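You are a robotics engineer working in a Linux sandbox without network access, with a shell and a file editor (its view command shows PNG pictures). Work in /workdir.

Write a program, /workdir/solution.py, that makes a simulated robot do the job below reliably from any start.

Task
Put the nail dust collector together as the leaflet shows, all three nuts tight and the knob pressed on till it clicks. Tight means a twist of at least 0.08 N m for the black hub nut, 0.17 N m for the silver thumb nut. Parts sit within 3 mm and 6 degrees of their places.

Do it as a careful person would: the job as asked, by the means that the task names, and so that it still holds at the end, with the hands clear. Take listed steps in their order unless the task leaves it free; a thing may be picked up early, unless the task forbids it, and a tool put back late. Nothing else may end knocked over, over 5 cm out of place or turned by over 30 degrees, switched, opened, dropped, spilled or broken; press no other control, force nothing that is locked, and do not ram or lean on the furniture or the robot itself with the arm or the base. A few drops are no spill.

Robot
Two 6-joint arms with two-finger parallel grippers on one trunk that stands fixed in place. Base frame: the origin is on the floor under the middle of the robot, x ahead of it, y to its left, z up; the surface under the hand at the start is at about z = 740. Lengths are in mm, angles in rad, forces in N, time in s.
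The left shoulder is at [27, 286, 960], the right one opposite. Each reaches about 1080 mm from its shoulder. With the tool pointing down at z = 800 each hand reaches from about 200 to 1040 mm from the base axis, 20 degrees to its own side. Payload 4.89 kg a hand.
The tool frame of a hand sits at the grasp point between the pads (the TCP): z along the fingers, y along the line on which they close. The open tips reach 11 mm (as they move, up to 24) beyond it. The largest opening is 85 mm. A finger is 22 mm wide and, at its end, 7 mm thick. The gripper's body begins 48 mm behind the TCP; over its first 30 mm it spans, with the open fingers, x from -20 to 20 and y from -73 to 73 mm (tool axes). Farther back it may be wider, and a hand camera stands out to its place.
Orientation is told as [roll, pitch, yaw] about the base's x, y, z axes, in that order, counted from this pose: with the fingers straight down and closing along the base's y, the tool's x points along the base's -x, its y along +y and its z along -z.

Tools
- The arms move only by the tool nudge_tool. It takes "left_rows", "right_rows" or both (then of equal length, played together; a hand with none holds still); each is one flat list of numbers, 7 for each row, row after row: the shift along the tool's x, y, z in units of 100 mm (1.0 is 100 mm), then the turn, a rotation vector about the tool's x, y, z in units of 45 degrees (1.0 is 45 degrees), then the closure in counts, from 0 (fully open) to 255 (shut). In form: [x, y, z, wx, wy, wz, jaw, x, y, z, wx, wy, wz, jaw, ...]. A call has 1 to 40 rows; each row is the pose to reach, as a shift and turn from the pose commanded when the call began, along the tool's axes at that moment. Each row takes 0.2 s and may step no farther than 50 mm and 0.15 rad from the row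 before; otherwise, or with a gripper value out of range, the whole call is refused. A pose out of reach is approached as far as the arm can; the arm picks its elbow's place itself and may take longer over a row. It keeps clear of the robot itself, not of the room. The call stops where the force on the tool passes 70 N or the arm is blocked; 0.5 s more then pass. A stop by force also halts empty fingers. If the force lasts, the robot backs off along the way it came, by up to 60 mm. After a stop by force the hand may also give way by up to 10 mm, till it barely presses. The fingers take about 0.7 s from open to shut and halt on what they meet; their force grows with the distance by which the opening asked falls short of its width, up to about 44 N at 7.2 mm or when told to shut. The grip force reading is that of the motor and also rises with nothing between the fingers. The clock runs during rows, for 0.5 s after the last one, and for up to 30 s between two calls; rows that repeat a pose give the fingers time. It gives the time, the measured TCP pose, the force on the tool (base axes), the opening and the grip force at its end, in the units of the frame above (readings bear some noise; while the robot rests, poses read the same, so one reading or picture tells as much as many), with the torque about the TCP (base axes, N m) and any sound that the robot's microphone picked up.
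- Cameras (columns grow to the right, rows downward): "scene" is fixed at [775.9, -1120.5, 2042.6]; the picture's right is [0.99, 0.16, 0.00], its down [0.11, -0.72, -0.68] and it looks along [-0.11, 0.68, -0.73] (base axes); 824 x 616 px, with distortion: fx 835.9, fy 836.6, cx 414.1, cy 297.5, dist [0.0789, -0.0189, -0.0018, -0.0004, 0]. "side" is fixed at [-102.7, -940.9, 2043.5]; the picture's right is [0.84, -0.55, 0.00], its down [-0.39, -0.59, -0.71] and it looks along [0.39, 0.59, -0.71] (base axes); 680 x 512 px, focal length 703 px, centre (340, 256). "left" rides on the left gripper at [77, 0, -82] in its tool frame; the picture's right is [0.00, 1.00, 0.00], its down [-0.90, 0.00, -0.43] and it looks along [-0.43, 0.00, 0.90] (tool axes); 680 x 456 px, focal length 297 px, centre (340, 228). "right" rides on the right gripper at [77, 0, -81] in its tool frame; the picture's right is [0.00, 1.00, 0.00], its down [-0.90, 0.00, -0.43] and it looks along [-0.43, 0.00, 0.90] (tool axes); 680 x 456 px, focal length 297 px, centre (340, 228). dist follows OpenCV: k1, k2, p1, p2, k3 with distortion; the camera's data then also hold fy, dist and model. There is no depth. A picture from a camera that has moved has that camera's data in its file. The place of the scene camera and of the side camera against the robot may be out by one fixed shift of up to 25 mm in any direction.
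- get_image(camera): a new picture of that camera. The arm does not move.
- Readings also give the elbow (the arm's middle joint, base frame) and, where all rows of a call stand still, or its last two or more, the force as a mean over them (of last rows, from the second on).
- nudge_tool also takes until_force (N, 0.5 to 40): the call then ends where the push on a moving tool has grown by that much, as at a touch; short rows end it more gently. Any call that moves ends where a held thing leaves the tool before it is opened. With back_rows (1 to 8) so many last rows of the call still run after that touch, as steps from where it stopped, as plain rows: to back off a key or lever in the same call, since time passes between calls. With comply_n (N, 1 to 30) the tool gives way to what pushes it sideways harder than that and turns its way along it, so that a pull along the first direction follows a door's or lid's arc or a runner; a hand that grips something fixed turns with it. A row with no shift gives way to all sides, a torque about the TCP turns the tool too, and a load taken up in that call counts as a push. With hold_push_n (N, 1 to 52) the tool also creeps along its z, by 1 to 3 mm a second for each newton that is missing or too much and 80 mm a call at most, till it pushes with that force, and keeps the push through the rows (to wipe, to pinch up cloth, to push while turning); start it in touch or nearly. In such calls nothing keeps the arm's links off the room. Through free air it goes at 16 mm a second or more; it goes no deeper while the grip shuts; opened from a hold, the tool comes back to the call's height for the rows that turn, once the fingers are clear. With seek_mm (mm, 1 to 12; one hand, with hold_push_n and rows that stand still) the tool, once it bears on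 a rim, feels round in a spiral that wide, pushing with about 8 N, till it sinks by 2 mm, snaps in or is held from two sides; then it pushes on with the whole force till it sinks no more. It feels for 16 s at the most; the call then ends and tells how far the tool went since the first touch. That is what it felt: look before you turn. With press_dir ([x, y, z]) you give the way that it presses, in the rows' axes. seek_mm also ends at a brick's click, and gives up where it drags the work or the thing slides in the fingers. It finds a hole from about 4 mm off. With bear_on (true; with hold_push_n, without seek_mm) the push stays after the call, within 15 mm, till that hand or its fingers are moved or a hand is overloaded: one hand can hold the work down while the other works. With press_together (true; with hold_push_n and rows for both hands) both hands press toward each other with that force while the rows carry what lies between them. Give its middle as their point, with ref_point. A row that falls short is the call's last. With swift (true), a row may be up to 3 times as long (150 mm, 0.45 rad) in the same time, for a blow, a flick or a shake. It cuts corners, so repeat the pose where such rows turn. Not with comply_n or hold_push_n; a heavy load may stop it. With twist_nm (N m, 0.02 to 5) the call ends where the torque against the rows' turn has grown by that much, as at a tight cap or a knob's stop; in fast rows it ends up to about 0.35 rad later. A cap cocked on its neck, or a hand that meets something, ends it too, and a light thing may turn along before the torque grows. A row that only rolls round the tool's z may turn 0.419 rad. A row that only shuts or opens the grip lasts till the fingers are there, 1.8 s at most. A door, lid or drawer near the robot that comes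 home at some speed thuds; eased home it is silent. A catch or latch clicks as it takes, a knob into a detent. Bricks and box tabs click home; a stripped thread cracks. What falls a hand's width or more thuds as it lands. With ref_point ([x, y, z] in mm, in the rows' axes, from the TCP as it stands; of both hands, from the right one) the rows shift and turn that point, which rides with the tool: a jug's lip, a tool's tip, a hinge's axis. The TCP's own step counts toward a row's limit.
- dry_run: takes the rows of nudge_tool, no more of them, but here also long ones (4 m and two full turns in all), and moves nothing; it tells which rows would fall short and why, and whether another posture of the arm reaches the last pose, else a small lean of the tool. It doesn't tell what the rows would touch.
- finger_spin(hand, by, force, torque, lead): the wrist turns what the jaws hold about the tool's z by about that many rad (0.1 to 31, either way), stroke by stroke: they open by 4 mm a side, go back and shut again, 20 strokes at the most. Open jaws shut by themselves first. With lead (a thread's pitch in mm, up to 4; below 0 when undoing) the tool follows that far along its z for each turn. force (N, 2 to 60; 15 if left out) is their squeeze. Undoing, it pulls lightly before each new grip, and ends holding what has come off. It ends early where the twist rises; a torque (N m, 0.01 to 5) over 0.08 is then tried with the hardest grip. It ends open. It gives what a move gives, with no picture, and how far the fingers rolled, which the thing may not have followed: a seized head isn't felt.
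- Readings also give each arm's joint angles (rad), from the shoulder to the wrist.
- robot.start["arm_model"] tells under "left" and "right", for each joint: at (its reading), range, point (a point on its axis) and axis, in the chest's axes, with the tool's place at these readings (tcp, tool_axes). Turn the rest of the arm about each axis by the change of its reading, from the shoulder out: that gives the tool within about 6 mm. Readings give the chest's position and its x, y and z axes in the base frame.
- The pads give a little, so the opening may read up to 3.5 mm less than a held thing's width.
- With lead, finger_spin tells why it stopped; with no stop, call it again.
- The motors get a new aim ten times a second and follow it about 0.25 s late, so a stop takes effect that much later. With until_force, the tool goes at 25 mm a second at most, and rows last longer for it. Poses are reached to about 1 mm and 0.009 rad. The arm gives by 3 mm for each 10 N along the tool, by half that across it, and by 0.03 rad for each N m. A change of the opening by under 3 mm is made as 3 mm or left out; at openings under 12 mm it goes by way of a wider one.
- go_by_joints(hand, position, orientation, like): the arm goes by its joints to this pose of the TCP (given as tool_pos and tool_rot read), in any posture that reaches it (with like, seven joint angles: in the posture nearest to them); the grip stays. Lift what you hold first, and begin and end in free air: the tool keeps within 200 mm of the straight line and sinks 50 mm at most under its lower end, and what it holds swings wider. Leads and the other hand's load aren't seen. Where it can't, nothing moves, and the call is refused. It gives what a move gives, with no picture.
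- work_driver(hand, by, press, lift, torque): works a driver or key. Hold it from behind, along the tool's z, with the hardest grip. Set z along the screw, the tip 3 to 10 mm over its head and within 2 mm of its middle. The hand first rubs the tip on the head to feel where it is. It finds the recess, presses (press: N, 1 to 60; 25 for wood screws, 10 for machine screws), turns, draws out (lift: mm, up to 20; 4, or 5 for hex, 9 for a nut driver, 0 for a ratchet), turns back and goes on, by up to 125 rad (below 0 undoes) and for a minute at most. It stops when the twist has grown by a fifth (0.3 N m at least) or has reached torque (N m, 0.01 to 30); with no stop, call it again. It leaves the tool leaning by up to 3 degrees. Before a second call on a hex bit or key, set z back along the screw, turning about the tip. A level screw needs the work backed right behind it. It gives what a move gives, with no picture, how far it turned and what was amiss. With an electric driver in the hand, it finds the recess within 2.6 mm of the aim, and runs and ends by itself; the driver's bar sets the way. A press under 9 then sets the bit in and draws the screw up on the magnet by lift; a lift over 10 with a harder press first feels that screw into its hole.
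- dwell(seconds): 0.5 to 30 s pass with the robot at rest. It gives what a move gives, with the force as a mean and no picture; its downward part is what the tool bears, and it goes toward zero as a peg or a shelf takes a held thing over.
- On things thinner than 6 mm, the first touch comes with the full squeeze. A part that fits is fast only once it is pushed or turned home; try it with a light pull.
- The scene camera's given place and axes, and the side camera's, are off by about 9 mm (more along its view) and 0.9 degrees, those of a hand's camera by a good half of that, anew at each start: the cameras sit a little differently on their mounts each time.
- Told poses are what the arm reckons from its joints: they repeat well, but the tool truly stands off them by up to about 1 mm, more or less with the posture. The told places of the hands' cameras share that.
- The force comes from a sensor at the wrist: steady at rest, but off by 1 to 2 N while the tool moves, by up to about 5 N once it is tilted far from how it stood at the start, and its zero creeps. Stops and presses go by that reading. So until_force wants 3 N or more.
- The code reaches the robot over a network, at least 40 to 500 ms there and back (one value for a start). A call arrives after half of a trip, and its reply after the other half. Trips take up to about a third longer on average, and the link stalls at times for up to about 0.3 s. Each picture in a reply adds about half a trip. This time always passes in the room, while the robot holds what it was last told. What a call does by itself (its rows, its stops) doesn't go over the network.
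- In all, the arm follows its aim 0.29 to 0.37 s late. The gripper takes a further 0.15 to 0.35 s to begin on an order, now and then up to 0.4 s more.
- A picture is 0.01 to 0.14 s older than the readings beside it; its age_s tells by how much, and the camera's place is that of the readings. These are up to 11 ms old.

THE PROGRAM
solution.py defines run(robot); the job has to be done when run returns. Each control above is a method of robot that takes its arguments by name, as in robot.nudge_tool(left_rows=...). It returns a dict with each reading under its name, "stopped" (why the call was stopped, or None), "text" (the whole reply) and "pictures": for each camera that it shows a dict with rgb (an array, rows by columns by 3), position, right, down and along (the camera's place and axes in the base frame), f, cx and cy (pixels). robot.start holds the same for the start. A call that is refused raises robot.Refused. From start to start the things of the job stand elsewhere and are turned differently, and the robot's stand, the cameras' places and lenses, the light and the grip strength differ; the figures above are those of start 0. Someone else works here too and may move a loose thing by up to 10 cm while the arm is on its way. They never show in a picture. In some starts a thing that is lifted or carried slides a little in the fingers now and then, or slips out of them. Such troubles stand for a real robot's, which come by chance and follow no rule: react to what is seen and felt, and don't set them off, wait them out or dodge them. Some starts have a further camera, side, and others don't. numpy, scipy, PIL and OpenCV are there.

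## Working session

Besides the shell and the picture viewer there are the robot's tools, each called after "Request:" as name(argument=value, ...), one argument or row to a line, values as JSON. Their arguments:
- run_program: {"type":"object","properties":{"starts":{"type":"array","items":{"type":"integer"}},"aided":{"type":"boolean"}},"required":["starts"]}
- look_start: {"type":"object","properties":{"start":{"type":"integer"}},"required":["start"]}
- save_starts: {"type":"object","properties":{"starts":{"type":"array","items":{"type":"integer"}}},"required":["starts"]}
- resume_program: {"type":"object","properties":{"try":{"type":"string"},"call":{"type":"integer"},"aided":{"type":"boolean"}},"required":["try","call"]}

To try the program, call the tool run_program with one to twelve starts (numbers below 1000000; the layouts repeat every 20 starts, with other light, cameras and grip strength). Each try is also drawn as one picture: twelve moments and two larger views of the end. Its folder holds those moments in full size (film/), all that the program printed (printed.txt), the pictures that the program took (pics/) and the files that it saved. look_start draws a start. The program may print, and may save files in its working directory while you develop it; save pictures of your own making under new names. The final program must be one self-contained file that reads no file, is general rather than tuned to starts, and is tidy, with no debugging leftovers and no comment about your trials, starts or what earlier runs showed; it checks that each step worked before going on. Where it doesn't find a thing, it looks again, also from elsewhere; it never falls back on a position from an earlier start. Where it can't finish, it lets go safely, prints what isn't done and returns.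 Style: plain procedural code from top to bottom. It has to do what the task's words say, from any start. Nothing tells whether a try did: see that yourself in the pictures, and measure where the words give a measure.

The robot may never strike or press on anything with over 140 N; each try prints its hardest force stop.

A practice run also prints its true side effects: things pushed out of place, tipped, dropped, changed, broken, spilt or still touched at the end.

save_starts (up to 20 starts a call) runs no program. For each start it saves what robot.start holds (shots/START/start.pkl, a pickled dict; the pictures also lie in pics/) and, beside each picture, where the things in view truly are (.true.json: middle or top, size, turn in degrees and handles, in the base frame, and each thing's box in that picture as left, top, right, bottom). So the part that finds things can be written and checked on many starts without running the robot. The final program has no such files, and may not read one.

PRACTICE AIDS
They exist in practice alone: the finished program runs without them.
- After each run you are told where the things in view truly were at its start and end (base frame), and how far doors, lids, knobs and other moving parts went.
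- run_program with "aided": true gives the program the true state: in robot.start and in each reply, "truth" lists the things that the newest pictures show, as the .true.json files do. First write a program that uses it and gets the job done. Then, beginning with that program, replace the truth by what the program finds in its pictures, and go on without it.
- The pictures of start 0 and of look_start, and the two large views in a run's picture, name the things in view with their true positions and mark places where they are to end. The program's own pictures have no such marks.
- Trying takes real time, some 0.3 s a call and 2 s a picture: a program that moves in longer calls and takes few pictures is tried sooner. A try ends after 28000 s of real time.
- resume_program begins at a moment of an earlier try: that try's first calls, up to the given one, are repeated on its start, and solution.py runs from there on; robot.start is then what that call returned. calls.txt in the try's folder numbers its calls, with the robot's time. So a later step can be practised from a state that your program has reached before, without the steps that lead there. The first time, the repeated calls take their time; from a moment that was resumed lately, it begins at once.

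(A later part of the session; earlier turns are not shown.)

```bash
cd /workdir && cat dev/a_core.py
```

```text
"""Puts the nail dust collector together in the order of its leaflet.

Poses are 4 x 4 matrices in the base frame (mm).  A part's frame has its origin in the middle
of its underside; the housing's lies under the middle of the fan well, x along the two studs.
"""
from types import SimpleNamespace as Record

import cv2
import numpy as np
from scipy.optimize import least_squares
from scipy.spatial.transform import Rotation

UP = np.array([0.0, 0.0, 1.0])
TOOL_DOWN = np.diag([-1.0, 1.0, -1.0])
CAMERA_AXES = np.array([[0.0, -0.90283, -0.43], [1.0, 0.0, 0.0], [0.0, -0.43, 0.90283]])
CAMERA_PLACE = np.array([77.05, 0.0, -81.7])
OPEN = 86.0
SHUT = 0.0
REACH = 805.0
SWING = 2.2
CLEAR = 104.0

job = Record()
arms = {}


class Trouble(Exception):
    """A go at a step that went wrong."""


class HousingMoved(Trouble):
    def __str__(self):
        return "the housing is not where it was"


class Slipped(Trouble):
    def __str__(self):
        return "it slipped out of the fingers"


class Lost(Trouble):
    """A part that no picture shows."""


# ---------------------------------------------------------------- poses

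def pose(place=(0, 0, 0), axes=None):
    result = np.eye(4)
    result[:3, 3] = place
    if axes is not None:
        result[:3, :3] = axes
    return result


def turn(vector):
    return Rotation.from_rotvec(vector).as_matrix()


def turn_of(axes):
    return Rotation.from_matrix(axes[:3, :3]).as_rotvec()


def flat(place, yaw=0.0):
    return pose(place, turn(UP * yaw))


def inverse(frame):
    return pose(-frame[:3, 3] @ frame[:3, :3], frame[:3, :3].T)


def apply(frame, points):
    return np.asarray(points, float) @ frame[:3, :3].T + frame[:3, 3]


def shifted(frame, by):
    return pose(frame[:3, 3] + by, frame[:3, :3])


def at_height(frame, z):
    return shifted(frame, UP * (z - frame[2, 3]))


def wrap(angle, period=2 * np.pi):
    return (angle + period / 2) % period - period / 2


def yaw_of(frame):
    """Heading of a part or of a tool, taken from its y axis."""
    return np.arctan2(-frame[0, 1], frame[1, 1])


def tilt_of(frame):
    return np.arccos(np.clip(frame[2, 2], -1, 1))


def tool_axes(yaw, pitch=0.0):
    return turn(UP * yaw) @ turn([0, pitch, 0]) @ TOOL_DOWN


# ---------------------------------------------------------------- the arms

def send(control, **arguments):
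    """Makes a call and keeps its readings."""
    job.reply = getattr(job.robot, control)(**arguments)
    job.heard += str(job.reply.get("heard") or "")
    return job.reply


def reading(hand, name):
    return np.array(job.reply[f"{hand}_{name}"], float)


def told_pose(hand):
    return pose(reading(hand, "tool_pos"), Rotation.from_euler("xyz", reading(hand, "tool_rot")).as_matrix() @ TOOL_DOWN)


def tool_pose(hand):
    """The tool's pose, in the frame that this hand's camera measures in."""
    return shifted(told_pose(hand), arms[hand].bias)


def counts(gap):
    return float(np.clip(round((86.5 - gap) / 0.34), 0, 255)) if gap < OPEN else 0.0


def tip_depth(gap):
    """How far the finger tips reach beyond the TCP at this opening."""
    return np.sqrt(57.15 ** 2 - (gap / 2 - 5.8) ** 2) - 33.5


def between(start, goal, share):
    """A pose on the way; the heading never passes through the wrist's stop at half a turn."""
    yaw0, yaw1 = yaw_of(start), yaw_of(goal)
    rest0, rest1 = turn(-UP * yaw0) @ start[:3, :3], turn(-UP * yaw1) @ goal[:3, :3]
    axes = turn(UP * (yaw0 + share * (yaw1 - yaw0))) @ turn(share * turn_of(rest1 @ rest0.T)) @ rest0
    return pose(start[:3, 3] + share * (goal[:3, 3] - start[:3, 3]), axes)


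def leg(start, goal, step, angle_step):
    middle = between(start, goal, 0.5)
    angle = sum(np.linalg.norm(turn_of(inverse(a) @ b)) for a, b in ((start, middle), (middle, goal)))
    count = int(max(1, np.ceil(np.linalg.norm(goal[:3, 3] - start[:3, 3]) / step), np.ceil(angle / angle_step)))
    return [between(start, goal, (i + 1) / count) for i in range(count)]


def move(hand, *goals, gap=None, step=45.0, rest=0, **options):
    """Takes the tool through these poses.  Tells whether a touch that was asked for ended it."""
    arm = arms[hand]
    arm.gap = arm.gap if gap is None else gap
    poses = [arm.aim]
    for goal in goals:
        poses += leg(poses[-1], goal, step, 0.135)
    poses = poses[1:] + poses[-1:] * rest
    while poses:
        rows, start = [], arm.aim
        while poses and len(rows) < 40 * 7 and (not rows or np.linalg.norm(rows[-4:-1]) < 3.2):
            arm.aim, poses = poses[0], poses[1:]
            change = inverse(start) @ arm.aim
            rows += [*(change[:3, 3] / 100), *(turn_of(change) / (np.pi / 4)), counts(arm.gap)]
        reply = send("nudge_tool", **{f"{hand}_rows": [round(float(x), 6) for x in rows]}, **options)
        if "as much as was asked" in (reply["stopped"] or ""):
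            way = arm.aim[:3, 3] - start[:3, 3]
            arm.aim = shifted(arm.aim, way * (way @ (tool_pose(hand) - arm.aim)[:3, 3]) / max(way @ way, 1e-9))
            arm.doubt[2, 2] += 2.0
            return True
        if reply["stopped"] or "out of reach" in reply["text"]:
            reset_aim(hand)
            if "left the tool" in (reply["stopped"] or ""):
                raise Slipped
            raise Trouble(reply["stopped"] or "a pose is out of reach")
    return False


def reset_aim(hand):
    """After a stop, the commanded pose is only known to lie near the measured one."""
    arm = arms[hand]
    arm.aim, arm.doubt = tool_pose(hand), np.diag([1.0] * 3 + [0.012] * 3) ** 2
    arm.rested = arm.aim[:3, 3]


def refine_aim(hand):
    """Rows count from the commanded pose, so a Kalman filter keeps track of it whenever the hand rests in free air."""
    arm, tool = arms[hand], tool_pose(hand)
    lever = np.eye(6)
    lever[:3, 3:] = np.cross(np.eye(3), arm.aim[:3, 3] - arm.rested).T
    doubt = lever @ arm.doubt @ lever.T + np.diag([0.12] * 3 + [0.0003] * 3) ** 2
    gain = doubt @ np.linalg.inv(doubt + np.diag([0.3] * 3 + [0.005] * 3) ** 2)
    change = gain @ np.r_[(tool - arm.aim)[:3, 3], turn_of(tool @ inverse(arm.aim))]
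    arm.aim = pose(arm.aim[:3, 3] + change[:3], turn(change[3:]) @ arm.aim[:3, :3])
    arm.doubt, arm.rested = doubt - gain @ doubt, arm.aim[:3, 3]


def lower(hand, z, force=6, step=5.0):
    """Goes straight down to this height, or to a touch.  Tells whether it touched."""
    return move(hand, at_height(arms[hand].aim, z), step=step, until_force=force)


def travel(hand, goal, gap=None, step=45.0):
    """Goes to a pose in free air, no lower than either end, and comes to rest there."""
    arm = arms[hand]
    rise = goal[2, 3] - arm.aim[2, 3]
    move(hand, *[within_reach(hand, at_height(arm.aim, goal[2, 3]))] * int(rise > 20), goal, gap=gap, step=step, rest=1)
    refine_aim(hand)


def set_gap(hand, gap):
    move(hand, arms[hand].aim, gap=gap)
    return float(reading(hand, "finger_gap"))


def wrist_of(tool):
    return tool[:3, 3] - 242 * tool[:3, 2]


def stretch(hand, tool):
    """How far the arm's two long links must reach for this pose of the tool."""
    arm = arms[hand]
    wrist = wrist_of(tool) - arm.shoulder
    bearing = np.arctan2(wrist[1], wrist[0]) + arm.side * np.arcsin(min(1, 134 / np.hypot(*wrist[:2])))
    across = np.array([-np.sin(bearing), np.cos(bearing), 0])
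    link = np.cross(tool[:3, 2], across)
    return np.linalg.norm(wrist + arm.side * 134 * across - 100 * link / np.linalg.norm(link))


def overstep(tool):
    """How far the hand or the wrist stands beyond the left end of the work place, where the wall comes near."""
    return max(tool[1, 3], wrist_of(tool)[1]) - (420 if job.housing is None else middle_of(HOUSING, job.housing)[1] + 500)


def allowed(hand, tool):
    return stretch(hand, tool) < REACH and overstep(tool) <= 0


def within_reach(hand, tool):
    """The allowed pose nearest to this one."""
    tool = shifted(tool, [0, -max(0, overstep(tool)), 0])
    inward = (arms[hand].shoulder - tool[:3, 3]) * [1, 1, 0]
    while stretch(hand, tool) > REACH:
        tool = shifted(tool, 3 * inward / np.linalg.norm(inward))
    return tool


def reaches(hand, place):
    return allowed(hand, pose([*place[:2], job.table + CLEAR + 35], TOOL_DOWN))


def park(hand):
    travel(hand, within_reach(hand, pose([450, 480 * arms[hand].side, job.table + 210], TOOL_DOWN)))
    arms[hand].parked = True


def call_on(hand):
    """Gets the other arm out of the way of this one."""
    for other in arms:
        if other != hand and not arms[other].parked:
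            park(other)
    arms[hand].parked = False


# ---------------------------------------------------------------- pictures

def make_view(hand, shot, gap):
    left, _, right = np.linalg.svd(np.array([shot["right"], shot["down"], shot["along"]], float).T)
    rgb = np.asarray(shot["rgb"], np.float32)
    smooth = cv2.GaussianBlur(rgb, (0, 0), 0.7)
    view = Record(hand=hand, told=pose(shot["position"], left @ right), rgb=smooth, gap=gap, focal=shot["f"],
                  centre=np.array([shot["cx"], shot["cy"]]) - 0.5, fields={}, matches={})
    view.covered = cover(view, [apply(view_tool(view), hull) for hull in gripper_hulls(gap)])
    return view


def look(hand):
    shot = job.robot.get_image(camera=hand)["pictures"][hand]
    return make_view(hand, shot, float(reading(hand, "finger_gap")))


def view_camera(view):
    return view.told @ arms[view.hand].mount


def view_tool(view):
    return view.told @ inverse(pose(arms[view.hand].camera_place, CAMERA_AXES))


def project(view, points):
    local = apply(inverse(view_camera(view)), points)
    return local[..., :2] / np.maximum(local[..., 2:], 1.0) * view.focal + view.centre


def box_corners(x0, x1, y0, y1, z0, z1):
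    return np.array([(x, y, z) for x in (x0, x1) for y in (y0, y1) for z in (z0, z1)], float)


def gripper_hulls(gap):
    """Convex pieces of the gripper in the tool frame."""
    half, tip = gap / 2, tip_depth(gap)
    finger = [box_corners(-11, 11, half, half + 7.5, tip - 38, tip),
              box_corners(-8, 8, half, half + 14, tip - 45, tip - 6),
              np.vstack([box_corners(-15, 15, half - 1, half + 33, tip - 56, tip - 40), box_corners(-20, 20, 5, 66, -75, -62)])]
    return finger + [hull * [1, -1, 1] for hull in finger] + [box_corners(-20, 20, -35, 35, -75, -48)]


def cover(view, hulls, margin=3):
    """The part of the picture that these convex bodies hide."""
    mask = np.zeros(view.rgb.shape[:2], np.uint8)
    for hull in hulls:
        outline = np.clip(project(view, hull), -5000, 5000).astype(np.int32)
        cv2.fillConvexPoly(mask, cv2.convexHull(outline), 1)
    return cv2.dilate(mask, np.ones((2 * margin + 1,) * 2, np.uint8)) > 0


def in_sight(view, pixels):
    limit = np.array(view.covered.shape[::-1]) - 4
    inside = ((pixels > 3) & (pixels < limit)).all(-1)
    index = np.clip(pixels + 0.5, 0, limit).astype(int)
    return inside & ~view.covered[index[..., 1], index[..., 0]]


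def sample(image, pixels):
    pixels = pixels.astype(np.float32)
    return cv2.remap(image, pixels[..., 0], pixels[..., 1], cv2.INTER_LINEAR, borderMode=cv2.BORDER_REPLICATE)


# ---------------------------------------------------------------- edge models
# An edge sample is a point, a tangent (anticlockwise from above) and a shade:
# 1 where the inside is the brighter side, -1 where it is the darker, 0 where that varies.

def line(a, b, spacing, shade=0, trim=2.0):
    a, b = np.array(a, float), np.array(b, float)
    length = np.linalg.norm(b - a)
    along = np.linspace(trim, length - trim, max(2, int(length / spacing)))[:, None]
    return np.c_[a + along * (b - a) / length, np.tile([*((b - a) / length), shade], (len(along), 1))]


def rectangle(x0, x1, y0, y1, z, spacing, shade=0, trim=3.0):
    corners = [(x0, y0, z), (x1, y0, z), (x1, y1, z), (x0, y1, z)]
    return np.vstack([line(corners[i - 1], corners[i], spacing, shade, trim) for i in range(4)])


def square(half, z, spacing, shade=0):
    return rectangle(-half, half, -half, half, z, spacing, shade)


def circle(radius, z, count, shade=0, x=0.0, y=0.0):
    angle = np.arange(count) * 2 * np.pi / count
    zero = np.zeros(count)
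    return np.c_[x + radius * np.cos(angle), y + radius * np.sin(angle), zero + z, -np.sin(angle), np.cos(angle), zero, zero + shade]


def flanks(radius, z0, z1, eye, spacing, shade=0, x=0.0, y=0.0):
    """The two lines at which an upright cylinder turns away from the eye."""
    bearing = np.arctan2(eye[1] - y, eye[0] - x)
    distance = np.hypot(eye[0] - x, eye[1] - y)
    if distance < 1.5 * radius:
        return np.zeros((0, 7))
    spread = np.arccos(radius / distance)
    a, b = [(x + radius * np.cos(t), y + radius * np.sin(t)) for t in (bearing + spread, bearing - spread)]
    return np.vstack([line((*a, z0), (*a, z1), spacing, shade, 1.0), line((*b, z1), (*b, z0), spacing, shade, 1.0)])


def box_edges(x, y, z0, z1, spacing, shade=0):
    """The twelve edges of a box, each in both directions."""
    corners = box_corners(-x, x, -y, y, z0, z1)
    return np.vstack([line(a, b, spacing, shade, 0) for a in corners for b in corners if np.count_nonzero(a - b) == 1])


def rounded(core, radius, eye):
    """The outline of the body that lies within this radius of a box."""
    points, tangents = core[:, :3], core[:, 3:6]
    across = np.cross(tangents, eye - points)
    distance = np.maximum(np.linalg.norm(across, axis=1, keepdims=True), radius)
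    normals = (across * np.sqrt(distance ** 2 - radius ** 2) + np.cross(across, tangents) * radius) / distance ** 2
    outermost = (normals * (points - points.mean(0)) > -1e-6).all(1)
    return np.c_[points + radius * normals, core[:, 3:]][outermost]


def faces_eye(edges, eye):
    towards = eye - edges[:, :3]
    return towards[:, 0] * edges[:, 4] - towards[:, 1] * edges[:, 3] > 0


def near(edges, eye):
    return edges[faces_eye(edges, eye)]


def far(edges, eye):
    return edges[~faces_eye(edges, eye)]


def in_the_open(points, eye, boxes):
    """Which points lie behind none of the boxes."""
    ray = (eye - points)[:, None]
    ray[np.abs(ray) < 1e-9] = 1e-9
    boxes = np.array(boxes, float)
    low, high = (boxes[:, 0::2] + 0.5 - points[:, None]) / ray, (boxes[:, 1::2] - 0.5 - points[:, None]) / ray
    return (np.maximum(low, high).min(2) < np.maximum(np.minimum(low, high).max(2), 0)).all(1)


def unhidden(edges, eye, boxes):
    return edges[in_the_open(edges[:, :3], eye, boxes)] if boxes else edges


def behind_disc(edges, eye, radius, z):
    share = (z - edges[:, 2]) / (eye[2] - edges[:, 2])
    crossing = edges[:, :2] + share[:, None] * (eye[:2] - edges[:, :2])
    return (share > 1e-6) & (share < 1) & (np.hypot(*crossing.T) < radius)


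def walls(outer, inner, top):
    """The four boxes between two rectangles."""
    return [(outer[0], inner[0], *outer[2:], -50, top), (inner[1], outer[1], *outer[2:], -50, top),
            (*outer[:2], outer[2], inner[2], -50, top), (*outer[:2], inner[3], outer[3], -50, top)]


RIM = 53.0
OUTLINE = (-94.3, 94.3, -125.5, 71.1)
WELL = 60.5
RECESS = (-85.3, 36.8, -118.5, -77.1)
STUD_X = 78.7
STUD_TOP = 88.0
STEM = (66.5, -98.0)
STEM_TOP = 63.0
FILTER_FLOOR = 54.0
GRILLE_FLOOR = 74.0
WALLS = walls((*OUTLINE[:2], RECESS[3], OUTLINE[3]), (-WELL, WELL) * 2, RIM)
DECK = walls((*OUTLINE[:3], -WELL), RECESS, RIM) + [(*OUTLINE[:3], -WELL, -50, 47)]
BODY = [*WALLS, *DECK, (*OUTLINE, -50, 8), *walls((-26.2, 26.2) * 2, (-20.8, 20.8) * 2, 13),
        (STEM[0] - 4, STEM[0] + 4, STEM[1] - 4, STEM[1] + 4, -50, STEM_TOP), *[(x - 4, x + 4, -4, 4, -50, STUD_TOP) for x in (-STUD_X, STUD_X)]]


def fitted(name):
    return any(seat.part.name == name for seat in job.taken)


def fitted_bulk(above=0.0):
    """Boxes round the fitted parts that reach over this height."""
    return [box for seat in job.taken for box in seat.bulk if box[5] > above]


def solids():
    """Boxes of the housing and of the fitted parts, but for the fan, between whose blades things can sink."""
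    return BODY + fitted_bulk(45)


def clear_of_housing(points, eye):
    """Which of these base-frame points the housing does not hide."""
    to_housing = inverse(job.housing)
    return in_the_open(apply(to_housing, points), apply(to_housing, eye), WALLS + DECK + fitted_bulk(RIM))


def housing_edges(eye):
    edges = [rectangle(*OUTLINE, RIM, 7, 1, 5), square(WELL, RIM, 7, -1), rectangle(*RECESS, RIM, 7, -1)]
    if not fitted("motor"):
        edges += [far(square(26.2, 13, 4, -1), eye), near(square(26.2, 8.5, 4, -1), eye),
                  near(square(20.8, 13, 4, 1), eye), far(square(20.8, 8.3, 4, 1), eye)]
    for x in (-STUD_X, STUD_X):
        edges.append(flanks(3, 78, STUD_TOP - 1, eye, 1, 0, x) if fitted("filter") else flanks(3, RIM + 1, 76, eye, 3, -1, x))
    if fitted("grille") and not fitted("knob"):
        edges += [flanks(3, RIM, STEM_TOP - 1, eye, 0.5, 0, *STEM), near(circle(3, RIM, 24, -1, *STEM), eye)]
    return unhidden(np.vstack(edges), eye, WALLS + fitted_bulk())


def assembly_edges(eye):
    """The housing with whatever covers it."""
    for name, model, z in (("grille", grille_edges, GRILLE_FLOOR), ("filter", filter_edges, FILTER_FLOOR)):
        if fitted(name):
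            lid = model(eye - UP * z) + [0, 0, z, 0, 0, 0, 0]
            return np.vstack([housing_edges(eye), unhidden(lid, eye, fitted_bulk(80))])
    return housing_edges(eye)


def motor_edges(eye):
    corners = [line((x, y, 0), (x, y, 14), 3) for x in (-19.8, 19.8) for y in (-19.8, 19.8)] * int(eye[2] < 0.5 * np.hypot(*eye[:2]))
    edges = np.vstack([square(19.85, 13.8, 2.5), square(20, 0.3, 4), flanks(3, 15, 40, eye, 2), *corners])
    return unhidden(edges, eye, [(-20, 20, -20, 20, 0.1, 14)])


def fan_edges(eye):
    return np.vstack([circle(14.5, 16, 36), circle(3.15, 16, 20, -1)])


def nut_edges(eye, radius, height, shade):
    """A knurled head with a hole, on a narrower collar."""
    top = circle(radius - 0.9, height, 40)
    lower, collar = circle(radius - 0.2, 4.2, 30, shade * np.sign(eye[2] - 4.2)), circle(8.0, 0, 24, shade * np.sign(eye[2]))
    sides = [flanks(radius - 0.2, 4, height - 1, eye, 1.5, shade)]
    if eye[2] > height:
        collar = near(collar, eye)
        rim = circle(radius - 0.3, height - 0.6, 40, shade)
        edges = [near(top, eye), far(rim, eye), circle(3.15, height, 20, -1), near(lower, eye),
                 collar[~behind_disc(collar, eye, radius + 0.3, 4.2)]]
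    elif eye[2] < 0:
        edges = [near(top, eye), circle(3.15, 0, 20, 1), collar, lower[~behind_disc(lower, eye, 8.4, 0)]]
    else:
        edges = [near(top, eye), near(lower, eye), near(collar, eye)]
    return np.vstack(edges + sides)


def hub_nut_edges(eye):
    return nut_edges(eye, 11.0, 13.0, -1)


def thumb_nut_edges(eye):
    return nut_edges(eye, 12.4, 14.0, 0)


def knob_edges(eye):
    top, bottom = circle(12.1, 17, 40), circle(13.1, 0.2, 40)
    rim = circle(12.8, 16.5, 40)
    if eye[2] > 17:
        return np.vstack([near(top, eye), far(rim, eye), near(bottom, eye), flanks(13.2, 0, 16, eye, 1.5)])
    return np.vstack([near(top, eye), bottom if eye[2] < 0 else near(bottom, eye), flanks(13.2, 0, 16, eye, 1.5)])


def filter_edges(eye):
    return np.vstack([far(rectangle(-92, 92, -67, 67, 20, 5, -1), eye), near(rectangle(-92, 92, -67, 67, 0, 7, -1), eye),
                      near(rectangle(-92, 92, -67, 67, 20, 7), eye),
                      rectangle(6, 64.7, -61, 61, 20, 6), rectangle(-64.7, -6, -61, 61, 20, 6),
                      circle(3.7, 20, 16, -1, -STUD_X), circle(3.7, 20, 16, -1, STUD_X)])


def grille_edges(eye):
    return np.vstack([rectangle(-92, 92, -67, 67, 2.5, 4), rectangle(-5, 5, -18, 18, 18, 3, 0, 1.5),
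                      circle(3.7, 2.5, 16, 0, -STUD_X), circle(3.7, 2.5, 16, 0, STUD_X)])


PLATE_CORE = box_edges(58.1, 17.8, 1.7, 7.3, 4, -1)
CUSHION_CORE = box_edges(49.8, 9.5, 16, 23.4, 3)
CUSHION = [(-57, 57, -17, 17, 8.5, 31), (-52, 52, -19.8, 19.8, 14, 25), (-60, 60, -12, 12, 14, 25)]


def pad_edges(eye):
    """A rounded cushion on a black plate."""
    return np.vstack([unhidden(rounded(PLATE_CORE, 1.7, eye), eye, CUSHION),
                      unhidden(rounded(CUSHION_CORE, 10, eye), eye, [(-60, 60, -19.7, 19.7, 0, 9)])])


# ---------------------------------------------------------------- fitting models to pictures

def seen_edges(model, frame, view):
    """The model's samples in the picture: base-frame points, pixels, outward normals and shades."""
    edges = model(apply(inverse(frame), view_camera(view)[:3, 3]))
    points = apply(frame, edges[:, :3])
    pixels = project(view, points)
    tangent = project(view, apply(frame, edges[:, :3] + 0.1 * edges[:, 3:6])) - pixels
    normals = np.c_[-tangent[:, 1], tangent[:, 0]] / (np.linalg.norm(tangent, axis=1)[:, None] + 1e-12)
    keep = in_sight(view, pixels)
    return points[keep], pixels[keep], normals[keep], edges[keep, 6]


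def find_edges(view, pixels, normals, shades, span):
    """Offset along its normal, and contrast, of the best edge near each pixel."""
    offsets = np.arange(-span - 1, span + 1.01, 0.5)
    across = pixels[:, None] + offsets[None, :, None] * normals[:, None]
    along = np.c_[normals[:, 1], -normals[:, 0]][:, None]
    profile = sum(sample(view.rgb, across + k * along) for k in (-1, 0, 1)) / 3
    change = profile[:, 2:] - profile[:, :-2]
    contrast = np.linalg.norm(change, axis=2) * (change.sum(2) * shades[:, None] <= 0)
    before, middle, after = contrast[:, :-2], contrast[:, 1:-1], contrast[:, 2:]
    merit = np.sqrt(middle) * ((middle >= before) & (middle > after)) * np.exp(-0.7 * (offsets[2:-2] / span) ** 2)
    pick = np.arange(len(pixels)), merit.argmax(1)
    fraction = 0.25 * (before[pick] - after[pick]) / np.minimum(before[pick] - 2 * middle[pick] + after[pick], -1e-6)
    return offsets[2:-2][pick[1]] + np.clip(fraction, -0.5, 0.5), middle[pick] * (merit[pick] > 0)


def fit(model, guess, views, loose, spans=(4, 3, 2, 1.5, 1.5), mount=False):
    """Moves a model onto the edges in the views.

    loose: how far the guess may be out along x, y, z (mm) and about them (rad).  With mount, the
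    camera's seat on its hand is solved for as well.  Gives the pose and the share of edges found.
    """
    arm = arms[views[0].hand]
    frame, support = guess.copy(), 0.0
    stiffness = 1 / np.r_[loose, [8.0] * 3, [0.02] * 3][:12 if mount else 6]
    for span in spans:
        slopes, offsets, weights, total = [], [], [], 0
        for view in views:
            camera, samples = view_camera(view), seen_edges(model, frame, view)
            total += len(samples[0])
            if model not in (housing_edges, assembly_edges):
                keep = clear_of_housing(samples[0], camera[:3, 3])
                samples = [values[keep] for values in samples]
            points, pixels, normals, shades = samples
            if len(points) < 4:
                continue
            offset, contrast = find_edges(view, pixels, normals, shades, span)
            local = apply(inverse(camera), points)
            slope = np.c_[normals, -np.sum(normals * local[:, :2], 1) / local[:, 2]] * view.focal / local[:, 2:]
            outer = slope @ camera[:3, :3].T
            slopes.append(np.c_[outer, np.cross(points - frame[:3, 3], outer), -slope, np.cross(slope, local)][:, :len(stiffness)])
            offsets.append(offset)
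            weights.append(np.clip((contrast - 2.5) / 8, 0, 1))
        if sum(map(len, offsets)) < 12:
            return guess.copy(), 0.0
        slopes, offsets, weights = np.vstack(slopes), np.concatenate(offsets), np.concatenate(weights)
        drift = np.r_[frame[:3, 3] - guess[:3, 3], turn_of(frame[:3, :3] @ guess[:3, :3].T), arm.mount[:3, 3], turn_of(arm.mount)]
        change = np.zeros(len(stiffness))
        for scale in (span / 2, span / 3, span / 4, span / 4):
            robust = weights / (1 + ((offsets - slopes @ change) / scale) ** 2)
            change = np.linalg.solve(slopes.T @ (slopes * robust[:, None]) + np.diag(stiffness ** 2),
                                     slopes.T @ (robust * offsets) - stiffness ** 2 * drift[:len(stiffness)])
        frame = pose(frame[:3, 3] + change[:3], turn(change[3:6]) @ frame[:3, :3])
        if mount:
            arm.mount = arm.mount @ pose(change[6:9], turn(change[9:]))
        support = float(np.sum((np.abs(offsets - slopes @ change) < 0.9) * np.minimum(1, 3 * weights)) / max(len(offsets), total / 2))
    return frame, support


def edge_field(view, blur):
    """For each pixel, the direction of the edge there as a doubled angle; short where the edge is faint."""
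    if blur not in view.fields:
        dx, dy = (cv2.Sobel(view.rgb, cv2.CV_32F, *order) / 8 for order in ((1, 0), (0, 1)))
        xx, yy, xy = (dx * dx).sum(2), (dy * dy).sum(2), (dx * dy).sum(2)
        field = np.dstack([xx - yy, 2 * xy]) / (xx + yy + 5.0 ** 2)[..., None] * ~view.covered[..., None]
        view.fields[blur] = cv2.GaussianBlur(field.astype(np.float32), (0, 0), blur)
    return view.fields[blur]


def patch(reach, step):
    """Level shifts that cover a disc."""
    ticks = np.arange(-(reach // step), reach // step + 1) * step
    return np.array([(x, y, 0.0) for x in ticks for y in ticks if np.hypot(x, y) <= reach])


def edge_scores(model, frame, views, shifts, blur, thin):
    """How well the model's edges run along those in the pictures, for each shift of this pose."""
    total, count = np.zeros(len(shifts)), 0
    for view in views:
        points, _, normals, _ = (values[::thin] for values in seen_edges(model, frame, view))
        if len(points):
            lens = np.array([[view.focal, 0, view.centre[0]], [0, view.focal, view.centre[1]], [0, 0, 1]])
            to_camera = inverse(view_camera(view))
            rays, moves = (np.float32(lens @ values.T) for values in (apply(to_camera, points), shifts @ to_camera[:3, :3].T))
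            x, y, z = (ray + moved[:, None] for ray, moved in zip(rays, moves))
            z = np.maximum(z, 1)
            doubled = np.c_[normals[:, 0] ** 2 - normals[:, 1] ** 2, 2 * normals[:, 0] * normals[:, 1]]
            total += cv2.remap(edge_field(view, blur), x / z, y / z, cv2.INTER_LINEAR).reshape(len(shifts), -1) @ np.float32(doubled.ravel())
            count += len(points)
    return total / (count + 20 / thin)


def slide(model, guesses, views, shifts, blur=1.0, thin=1):
    """Tries the model at each guess with each shift.  Gives the pose that matches best, and its score."""
    scores = np.array([edge_scores(model, frame, views, shifts, blur, thin) for frame in guesses])
    guess, shift = np.unravel_index(scores.argmax(), scores.shape)
    return (shifted(guesses[guess], shifts[shift]) if scores.max() > 0 else guesses[0]), scores.max()
```

```bash
cd /workdir && cat dev/b_find.py
```

```text
# ---------------------------------------------------------------- the parts
# colour: log(red / green), log(blue / green), their spread, and the range of log brightness against the table.
# size: radius of the whole part; face: height of what shows that colour, and its share of that circle.
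# period: the turn after which the part looks the same, 0 for a round one.
# hull: points on the part's outside.
# width, top, depth: what the fingers take, how high that reaches, and how far down they go on it.

def define(name, edges, colour, size, face, period, hull=None, width=0.0, top=0.0, depth=0.0):
    return Record(name=name, edges=edges, colour=colour, size=size, face=face, period=period, hull=hull, width=width, top=top, depth=depth)


def slab(x, y, *heights):
    return np.vstack([rectangle(-x, x, -y, y, z, 12, 0, 0)[:, :3] for z in heights])


def rings(*pairs):
    return np.vstack([circle(radius, z, 16)[:, :3] for radius, z in pairs])


BOARD_TOP = 8.0
WOOD = (0.2, -0.33, 0.08, -0.9, 2.0)
BOARD = (-0.15, 0.13, 0.07, -0.8, 2.0)
PLATE = (0.0, 0.0, 0.12, -9.0, -0.2)
HOUSING = define("housing", assembly_edges, (0.0, 0.0, 0.06, -0.2, 2.0), 135.0, (RIM, 0.75), 2 * np.pi)
MOTOR = define("motor", motor_edges, (0.0, 0.02, 0.06, -0.4, 2.0), 29.0, (14.0, 0.75), np.pi / 2,
               np.vstack([slab(20, 20, 0, 14), slab(2, 2, 41)]), 40.0, 14.0, 9.0)
FAN = define("fan", fan_edges, (-0.85, -0.07, 0.3, -1.0, 2.0), 53.0, (14.0, 0.65), 0.0,
             rings((15, 0), (51, 4), (51, 11), (15, 16)), 30.0, 16.0, 5.0)
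HUB_NUT = define("hub nut", hub_nut_edges, (0.0, 0.0, 0.12, -9.0, -0.5), 12.0, (12.0, 0.8), 0.0,
                 rings((8, 0), (11, 4), (11, 13)), 22.0, 13.0, 8.0)
FILTER = define("filter", filter_edges, (0.0, 0.02, 0.07, -1.2, 0.0), 114.0, (20.0, 0.5), np.pi,
                slab(92, 67, 0, 20), 12.0, 20.0, 9.0)
GRILLE = define("grille", grille_edges, (0.18, -0.58, 0.09, -0.8, 2.0), 114.0, (3.0, 0.25), np.pi,
                np.vstack([slab(92, 67, 0, 3), slab(5, 18, 18)]), 11.0, 18.0, 12.0)
THUMB_NUT = define("thumb nut", thumb_nut_edges, (0.04, -0.04, 0.085, -1.2, 2.0), 13.5, (13.0, 0.8), 0.0,
                   rings((8, 0), (12.3, 4), (12.3, 14)), 24.6, 14.0, 9.0)
KNOB = define("knob", knob_edges, (0.72, 0.33, 0.2, -1.6, 2.0), 15.0, (15.0, 0.9), 0.0,
              rings((13, 0), (13, 17)), 26.0, 17.0, 11.0)
PAD = define("pad", pad_edges, (0.2, 0.04, 0.07, -0.5, 2.0), 63.0, (28.0, 0.45), np.pi,
             slab(59.5, 19.5, 0, 33), 39.0, 33.0, 12.0)
PALE = (MOTOR, THUMB_NUT)
BULKY = (FILTER, GRILLE, PAD)

LEVEL = (5, 5, 3, 1e-3, 1e-3, 0.1)
FREE = (4, 4, 4, 0.3, 0.3, 0.3)
IN_HAND = (1, 1, 1, 0.03, 0.03, 0.03)
GRID = 2.0
AREA = np.dstack(np.meshgrid(np.arange(330, 980, GRID), np.arange(-740, 800, GRID), indexing="ij"))


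# ---------------------------------------------------------------- finding things

def likeness(view, colour):
    """For each pixel, from 0 to 1, how well it matches a colour.  The table's wood gives the white balance."""
    if colour in view.matches:
        return view.matches[colour]
    red, blue, spread, darkest, brightest = colour
    arm, logs = arms[view.hand], np.log(view.rgb + 4)
    if arm.balance is None:
        shown = logs[~view.covered]
        warmth = shown[:, 0] - shown[:, 2]
        arm.balance = np.median(shown[warmth > np.percentile(warmth, 80) - 0.15], 0) - [WOOD[0], 0, WOOD[1]]
    levels = logs - (arm.balance + [red, 0, blue]).astype(np.float32)
    # A channel near white may be clipped, and truly brighter than it reads.
    levels = np.minimum(levels + 0.012 * np.clip(view.rgb - 238, 0, 10), levels.max(2, keepdims=True))
    green = levels[..., 1]
    match = np.exp(-((levels[..., 0] - green) ** 2 + (levels[..., 2] - green) ** 2) / (2 * spread ** 2))
    view.matches[colour] = match * np.clip(np.minimum(green - darkest, brightest - green) / 0.2 + 0.5, 0, 1)
    return view.matches[colour]


def bareness(view):
    """For each pixel, how well it matches the bare table or a bare parts board."""
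    return np.maximum(likeness(view, WOOD), likeness(view, BOARD))


def level_pixels(view, z, grid=AREA):
    return project(view, np.dstack([grid, np.full(grid.shape[:2], z)]))


def disc_mean(values, seen, outer, inner=0.0):
    """The mean of what is seen in a disc or ring round each grid point; less where little of it is seen."""
    ticks = np.arange(-(outer // GRID), outer // GRID + 1) * GRID
    radius = np.hypot(ticks[:, None], ticks)
    kernel = ((radius <= outer) & (radius >= inner)).astype(np.float32)
    total, count = (cv2.filter2D(x.astype(np.float32), -1, kernel, borderType=cv2.BORDER_CONSTANT) for x in (values * seen, seen))
    return total / np.maximum(count, 0.7 * kernel.sum())


def stand_out(part, view, image, pixels, strictness=1.0):
    """How much higher an image reads where the part would be than round it, for each point of a level grid."""
    seen, values = in_sight(view, pixels), sample(image, pixels)
    return (disc_mean(values, seen, 0.88 * part.size) - strictness * disc_mean(values, seen, part.size + 13, part.size + 4)) / part.face[1]


def beside_housing(view, image):
    """The image with the housing, and what is fitted to it, blanked out."""
    return image * ~cover(view, [apply(job.housing, box_corners(*OUTLINE, 0, 77 if fitted("filter") else RIM))], 5)


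def tint(part, view):
    """For each pixel, how well it matches the part.  A pad that lies over shows its black plate."""
    colour = likeness(view, part.colour)
    return np.maximum(colour, beside_housing(view, likeness(view, PLATE))) if part is PAD else colour


def peaks(score, places, spacing, count, least):
    """The places with the highest scores, and those scores."""
    found = []
    while len(found) < count and score.max() > least:
        place = places[np.unravel_index(score.argmax(), score.shape)]
        found.append((place, min(1.0, score.max())))
        score = score * (np.linalg.norm(places - place, axis=-1) > spacing)
    return found


def blobs(part, view, wanted):
    """The places on the table, among the wanted ones, where the part's colour stands out most."""
    pixels = level_pixels(view, job.table + BOARD_TOP / 2 + part.face[0])
    image = 1 - bareness(view) if part is HOUSING and fitted("filter") else likeness(view, part.colour)
    if part.size > 30:
        return peaks(wanted * stand_out(part, view, image, pixels), AREA, 1.2 * part.size, 2, 0.25)
    clearing = disc_mean(sample(bareness(view), pixels) > 0.2, in_sight(view, pixels), part.size + 16, part.size + 7)
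    score = stand_out(part, view, beside_housing(view, image), pixels, 2.5).clip(0, 1.2) * np.clip(2 * clearing - 0.4, 0, 1)
    return peaks(wanted * score, AREA, 1.2 * part.size, 4, 0.2)


def middle_of(part, frame):
    return apply(frame, (0, (OUTLINE[2] + OUTLINE[3]) / 2 if part is HOUSING else 0, part.top / 2))


def centred(part, middle, axes):
    return pose(middle, axes) @ pose((0, 0, -part.top / 2))


def spun(frame, angles, about):
    return [frame @ pose(about) @ flat((0, 0, 0), angle) @ pose(-about) for angle in angles]


def match_upright(part, place, view, reach):
    """The upright pose near this place that suits the picture best, and the share of its edges found."""
    middle = middle_of(part, np.eye(4)) * [1, 1, 0]
    step = 4.0 if part.size > 100 else 2.0
    angles = np.arange(0, part.period, 1.3 * step / part.size) if part.period else [0.0]
    frame, _ = slide(part.edges, spun(pose(place - middle), angles, middle), [view], patch(reach, step), step / 2)
    angles = np.arange(-2, 3) * 0.4 * step / part.size if part.period else [0.0]
    frame, _ = slide(part.edges, spun(frame, angles, middle), [view], patch(step, step / 3))
    return fit(part.edges, frame, [view], LEVEL)


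def apart(place, other):
    return np.linalg.norm(np.asarray(place)[..., :2] - np.asarray(other)[:2], axis=-1)


def sightings(part, view, wanted):
    """Poses at which this picture may show the part standing on the table, each with its merit."""
    found, floor = [], job.table + (0 if part is HOUSING else BOARD_TOP / 2)
    for place, colour in blobs(part, view, wanted):
        frame, support = match_upright(part, np.array([*place, floor]), view, 4 + part.size * (0.5 if part is GRILLE else 0.25))
        found.append((frame, colour * support))
    return found


def pad_attitudes(frame, wide):
    """The pad may have rolled to any side, and may lean along its length."""
    yaws = np.arctan2(frame[1, 0], frame[0, 0]) + (np.arange(28) * np.pi / 28 if wide else np.arange(-1, 2) * 0.06)
    pitches = np.arange(-5, 6) * 0.15 if wide else np.arange(-2, 3) * 0.07 - np.arcsin(np.clip(frame[2, 0], -1, 1))
    rolls = np.radians(np.arange(0, 360, 30 if wide else 15))
    return Rotation.from_euler("ZYX", [(yaw, pitch, roll) for yaw in yaws for pitch in pitches for roll in rolls]).as_matrix()


def attitudes(part, frame, wide):
    """The ways in which a part may lie, roughly at the heading of this pose."""
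    if part is PAD:
        return pad_attitudes(frame, wide)
    tilts = [0, 22, 45, 68, 90, 108, 125, 158, 180] if part.size < 30 else [0, 8, 16, 24, 33, 44][:6 if wide else 4]
    turns = np.arange(-8, 9) * 7 if wide and part.size > 30 else np.arange(-3, 4) * 7 if wide else np.array([-4, 0, 4])
    found = []
    for tilt in np.radians(tilts):
        count = max(1, int((26 if part.period else 15) * np.sin(tilt) + 3 * (0 < tilt < 3)))
        for bearing in np.arange(count) * 2 * np.pi / count:
            lean = turn(tilt * np.array([np.cos(bearing), np.sin(bearing), 0]))
            headings = yaw_of(frame) + turns / part.size if part.period and (part.size > 30 or tilt < 0.5) else [bearing]
            found += [lean @ turn(UP * heading) for heading in headings]
    return found


def depth_in(points, boxes):
    """How deep the deepest of these points lies in a box of the housing's frame; below 0, how far all stay clear."""
    local, boxes = apply(inverse(job.housing), points)[:, None], np.array(boxes)
    return np.minimum(local - boxes[:, 0::2], boxes[:, 1::2] - local).min(2).max()


def resting(part, frame):
    """From 0 to 1, how well the part can rest at this pose: neither sunk into something nor afloat."""
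    points = apply(frame, part.hull)
    lowest = points[:, 2].min() - job.table
    sunk = max(depth_in(points, solids()), -lowest)
    afloat = min(-depth_in(points, BODY + fitted_bulk()), lowest - BOARD_TOP)
    return max(0.75, 1 - 0.03 * max(0, afloat - 3)) / (1 + (max(0, sunk - 2) / 5) ** 2)


def tinted(part, frame, views):
    """Up to 1, whether the part's colour shows at this pose.  The pale parts take on that of what is round them."""
    middle, shown = middle_of(part, frame), [0.0]
    points = middle + 0.6 * (apply(frame, part.hull) - middle)
    for view in views:
        pixels = project(view, points)
        seen = in_sight(view, pixels) & clear_of_housing(points, view_camera(view)[:3, 3])
        shown += [*sample(tint(part, view), pixels[None])[0, seen]]
    return 1.0 if part in PALE else min(1.0, 0.4 + 5 * np.mean(shown))


def best_fit(part, starts, views, spans=(4, 3, 2, 1.5, 1.5)):
    """Fits the part from each of these poses.  Gives the likeliest pose and its merit."""
    fits = [fit(part.edges, start, views, FREE, spans) for start in starts]
    return max(((frame, support * resting(part, frame) * tinted(part, frame, views)) for frame, support in fits), key=lambda item: item[1])


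def match_any(part, guess, views):
    """The pose near a guess, at any lean, that suits pictures from several sides best, and its merit."""
    step = 1.7 if part.size < 30 else 2.5
    shifts = np.vstack([patch(12, step) + UP * step * k for k in range(-4, 5)])
    tries = [slide(part.edges, [centred(part, middle_of(part, guess), axes)], views, shifts, step, thin=2)
             for axes in attitudes(part, guess, False)]
    starts = [guess] + [frame for frame, _ in sorted(tries, key=lambda item: -item[1])[:25]]
    return best_fit(part, starts, views, (4, 3, 3, 2, 2, 1.5, 1.5))


def match_fallen(part, views, places, last, step):
    """Lets the part down at each of these places in each attitude.  Gives the pose that suits the pictures best, and its merit."""
    ticks, middle = np.arange(-300, 301, GRID), places.mean(0)
    relief = terrain(middle + np.dstack(np.meshgrid(ticks, ticks))).astype(np.float32)
    levels = np.arange(0, 3 if terrain(places).all() and part.size < 30 else 14, 1.5 * step)
    tries = []
    for axes in attitudes(part, last, True):
        frame = centred(part, [*middle, job.table + 20 + terrain(places).mean()], axes)
        hull = apply(frame, part.hull)
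        under = sample(relief, (places[:, None] + hull[:, :2] - 2 * middle + 300) / GRID)
        shifts = np.c_[places - middle, (job.table + under - hull[:, 2]).max(1)]
        tries.append(slide(part.edges, [frame], views, np.vstack([shifts + UP * z for z in levels]), 0.8 * step, thin=1 if part is GRILLE else 2))
    starts = [frame for frame, _ in sorted(tries, key=lambda item: -item[1])[:25]]
    return best_fit(part, starts, views, (8, 6, 5) * (step > 3) + (4, 3, 3, 2, 2, 1.5, 1.5))


def terrain(places):
    """How high the housing and what is fitted to it stand over the table at these places."""
    local = (places - job.housing[:2, 3]) @ job.housing[:2, :2]
    return np.max([box[5] * within(local, box[:4]) for box in BODY + fitted_bulk()], 0)


def within(points, box, margin=0.0):
    return ((points > np.array(box[0::2]) - margin) & (points < np.array(box[1::2]) + margin)).all(-1)


def at_a_fitted_nut(places):
    """Which places lie by a thumb nut that is on already."""
    nuts = [apart(places, apply(job.housing, seat.place)) < 14 for seat in job.taken if seat.part is THUMB_NUT]
    return np.any(nuts + [np.zeros(places.shape[:-1], bool)], 0)


def lies_free(part, frame, views):
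    """Whether bare table, a board or the housing lies round a pose, as it does not round a picture on the leaflet."""
    ring = circle(part.size + 12, job.table + BOARD_TOP / 2, 24, 0, *middle_of(part, frame)[:2])[None, :, :3]
    bare = [(sample(bareness(view), project(view, ring)) > 0.2) & in_sight(view, project(view, ring)) for view in views]
    return np.mean(np.any(bare + [terrain(ring[..., :2]) > 0], 0))


def hunt(part, views, last):
    """Searches pictures from several sides for a part that may have fallen anywhere round its last pose.

    It shows by its colour or, where that is also the housing's, by its edges.  Gives its pose and a merit.
    """
    ticks = np.arange(-200, 201, GRID)
    grid = last[:2, 3] + np.dstack(np.meshgrid(ticks, ticks, indexing="ij"))
    heights, ground = np.arange(6, 110, 6.0), terrain(grid)
    over = heights[:, None, None] - ground - part.top / 2
    wanted = (over > -8) & (over < 12 + 0.6 * part.size) & (apart(grid, last[:3, 3]) < 180) & ~at_a_fitted_nut(grid)
    places = np.stack([np.dstack([grid, np.full(grid.shape[:2], job.table + z)]) for z in heights])
    pale, score = part in PALE, 0
    for view in views:
        colour = tint(part, view)
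        beside = beside_housing(view, colour) if pale else colour
        score += np.array([stand_out(part, view, colour if z > 40 else beside, project(view, level)) for z, level in zip(heights, places)])
    score *= wanted / len(views)
    spots = [spot for side in (ground > 0, ground == 0) for spot in peaks(score * side, places, 20, 3 if part.size < 30 else 1, 0.1)]
    regions = [(apart(grid, place) < 6 + part.size / 2) & (score.max(0) > 0.5 * merit * (part.size > 30)) for place, merit in spots]
    regions += [(ground > 0) & (apart(grid, apply(job.housing, (x, y, 0))) < 68) for x in (-47, 47) for y in (-76, 22) if pale]
    every = 1 if part.size < 30 else 2
    regions = [grid[::every, ::every][(region & wanted.any(0))[::every, ::every]] for region in regions]
    found = [match_fallen(part, views, region, last, every * GRID) for region in regions if len(region)]
    for frame, merit in found: trace(f"hunt credit {credit(part, frame, views):.2f}", frame, merit)
    return max(((frame, merit * credit(part, frame, views)) for frame, merit in found), key=lambda item: item[1], default=(last, 0.0))


def credit(part, frame, views):
    """From 0 to 1, how far a match at this pose is to be believed."""
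    middle = middle_of(part, frame)
    misses = sum(apart(tool[:3, 3], middle) < 30 for tool in job.misses)
    pale_on_pale = part in PALE and terrain(middle[:2]) > 0
    return min(1.0, 0.45 + 0.7 * lies_free(part, frame, views)) * 0.92 ** misses * (0.78 if pale_on_pale else 1) * ~at_a_fitted_nut(middle)
```

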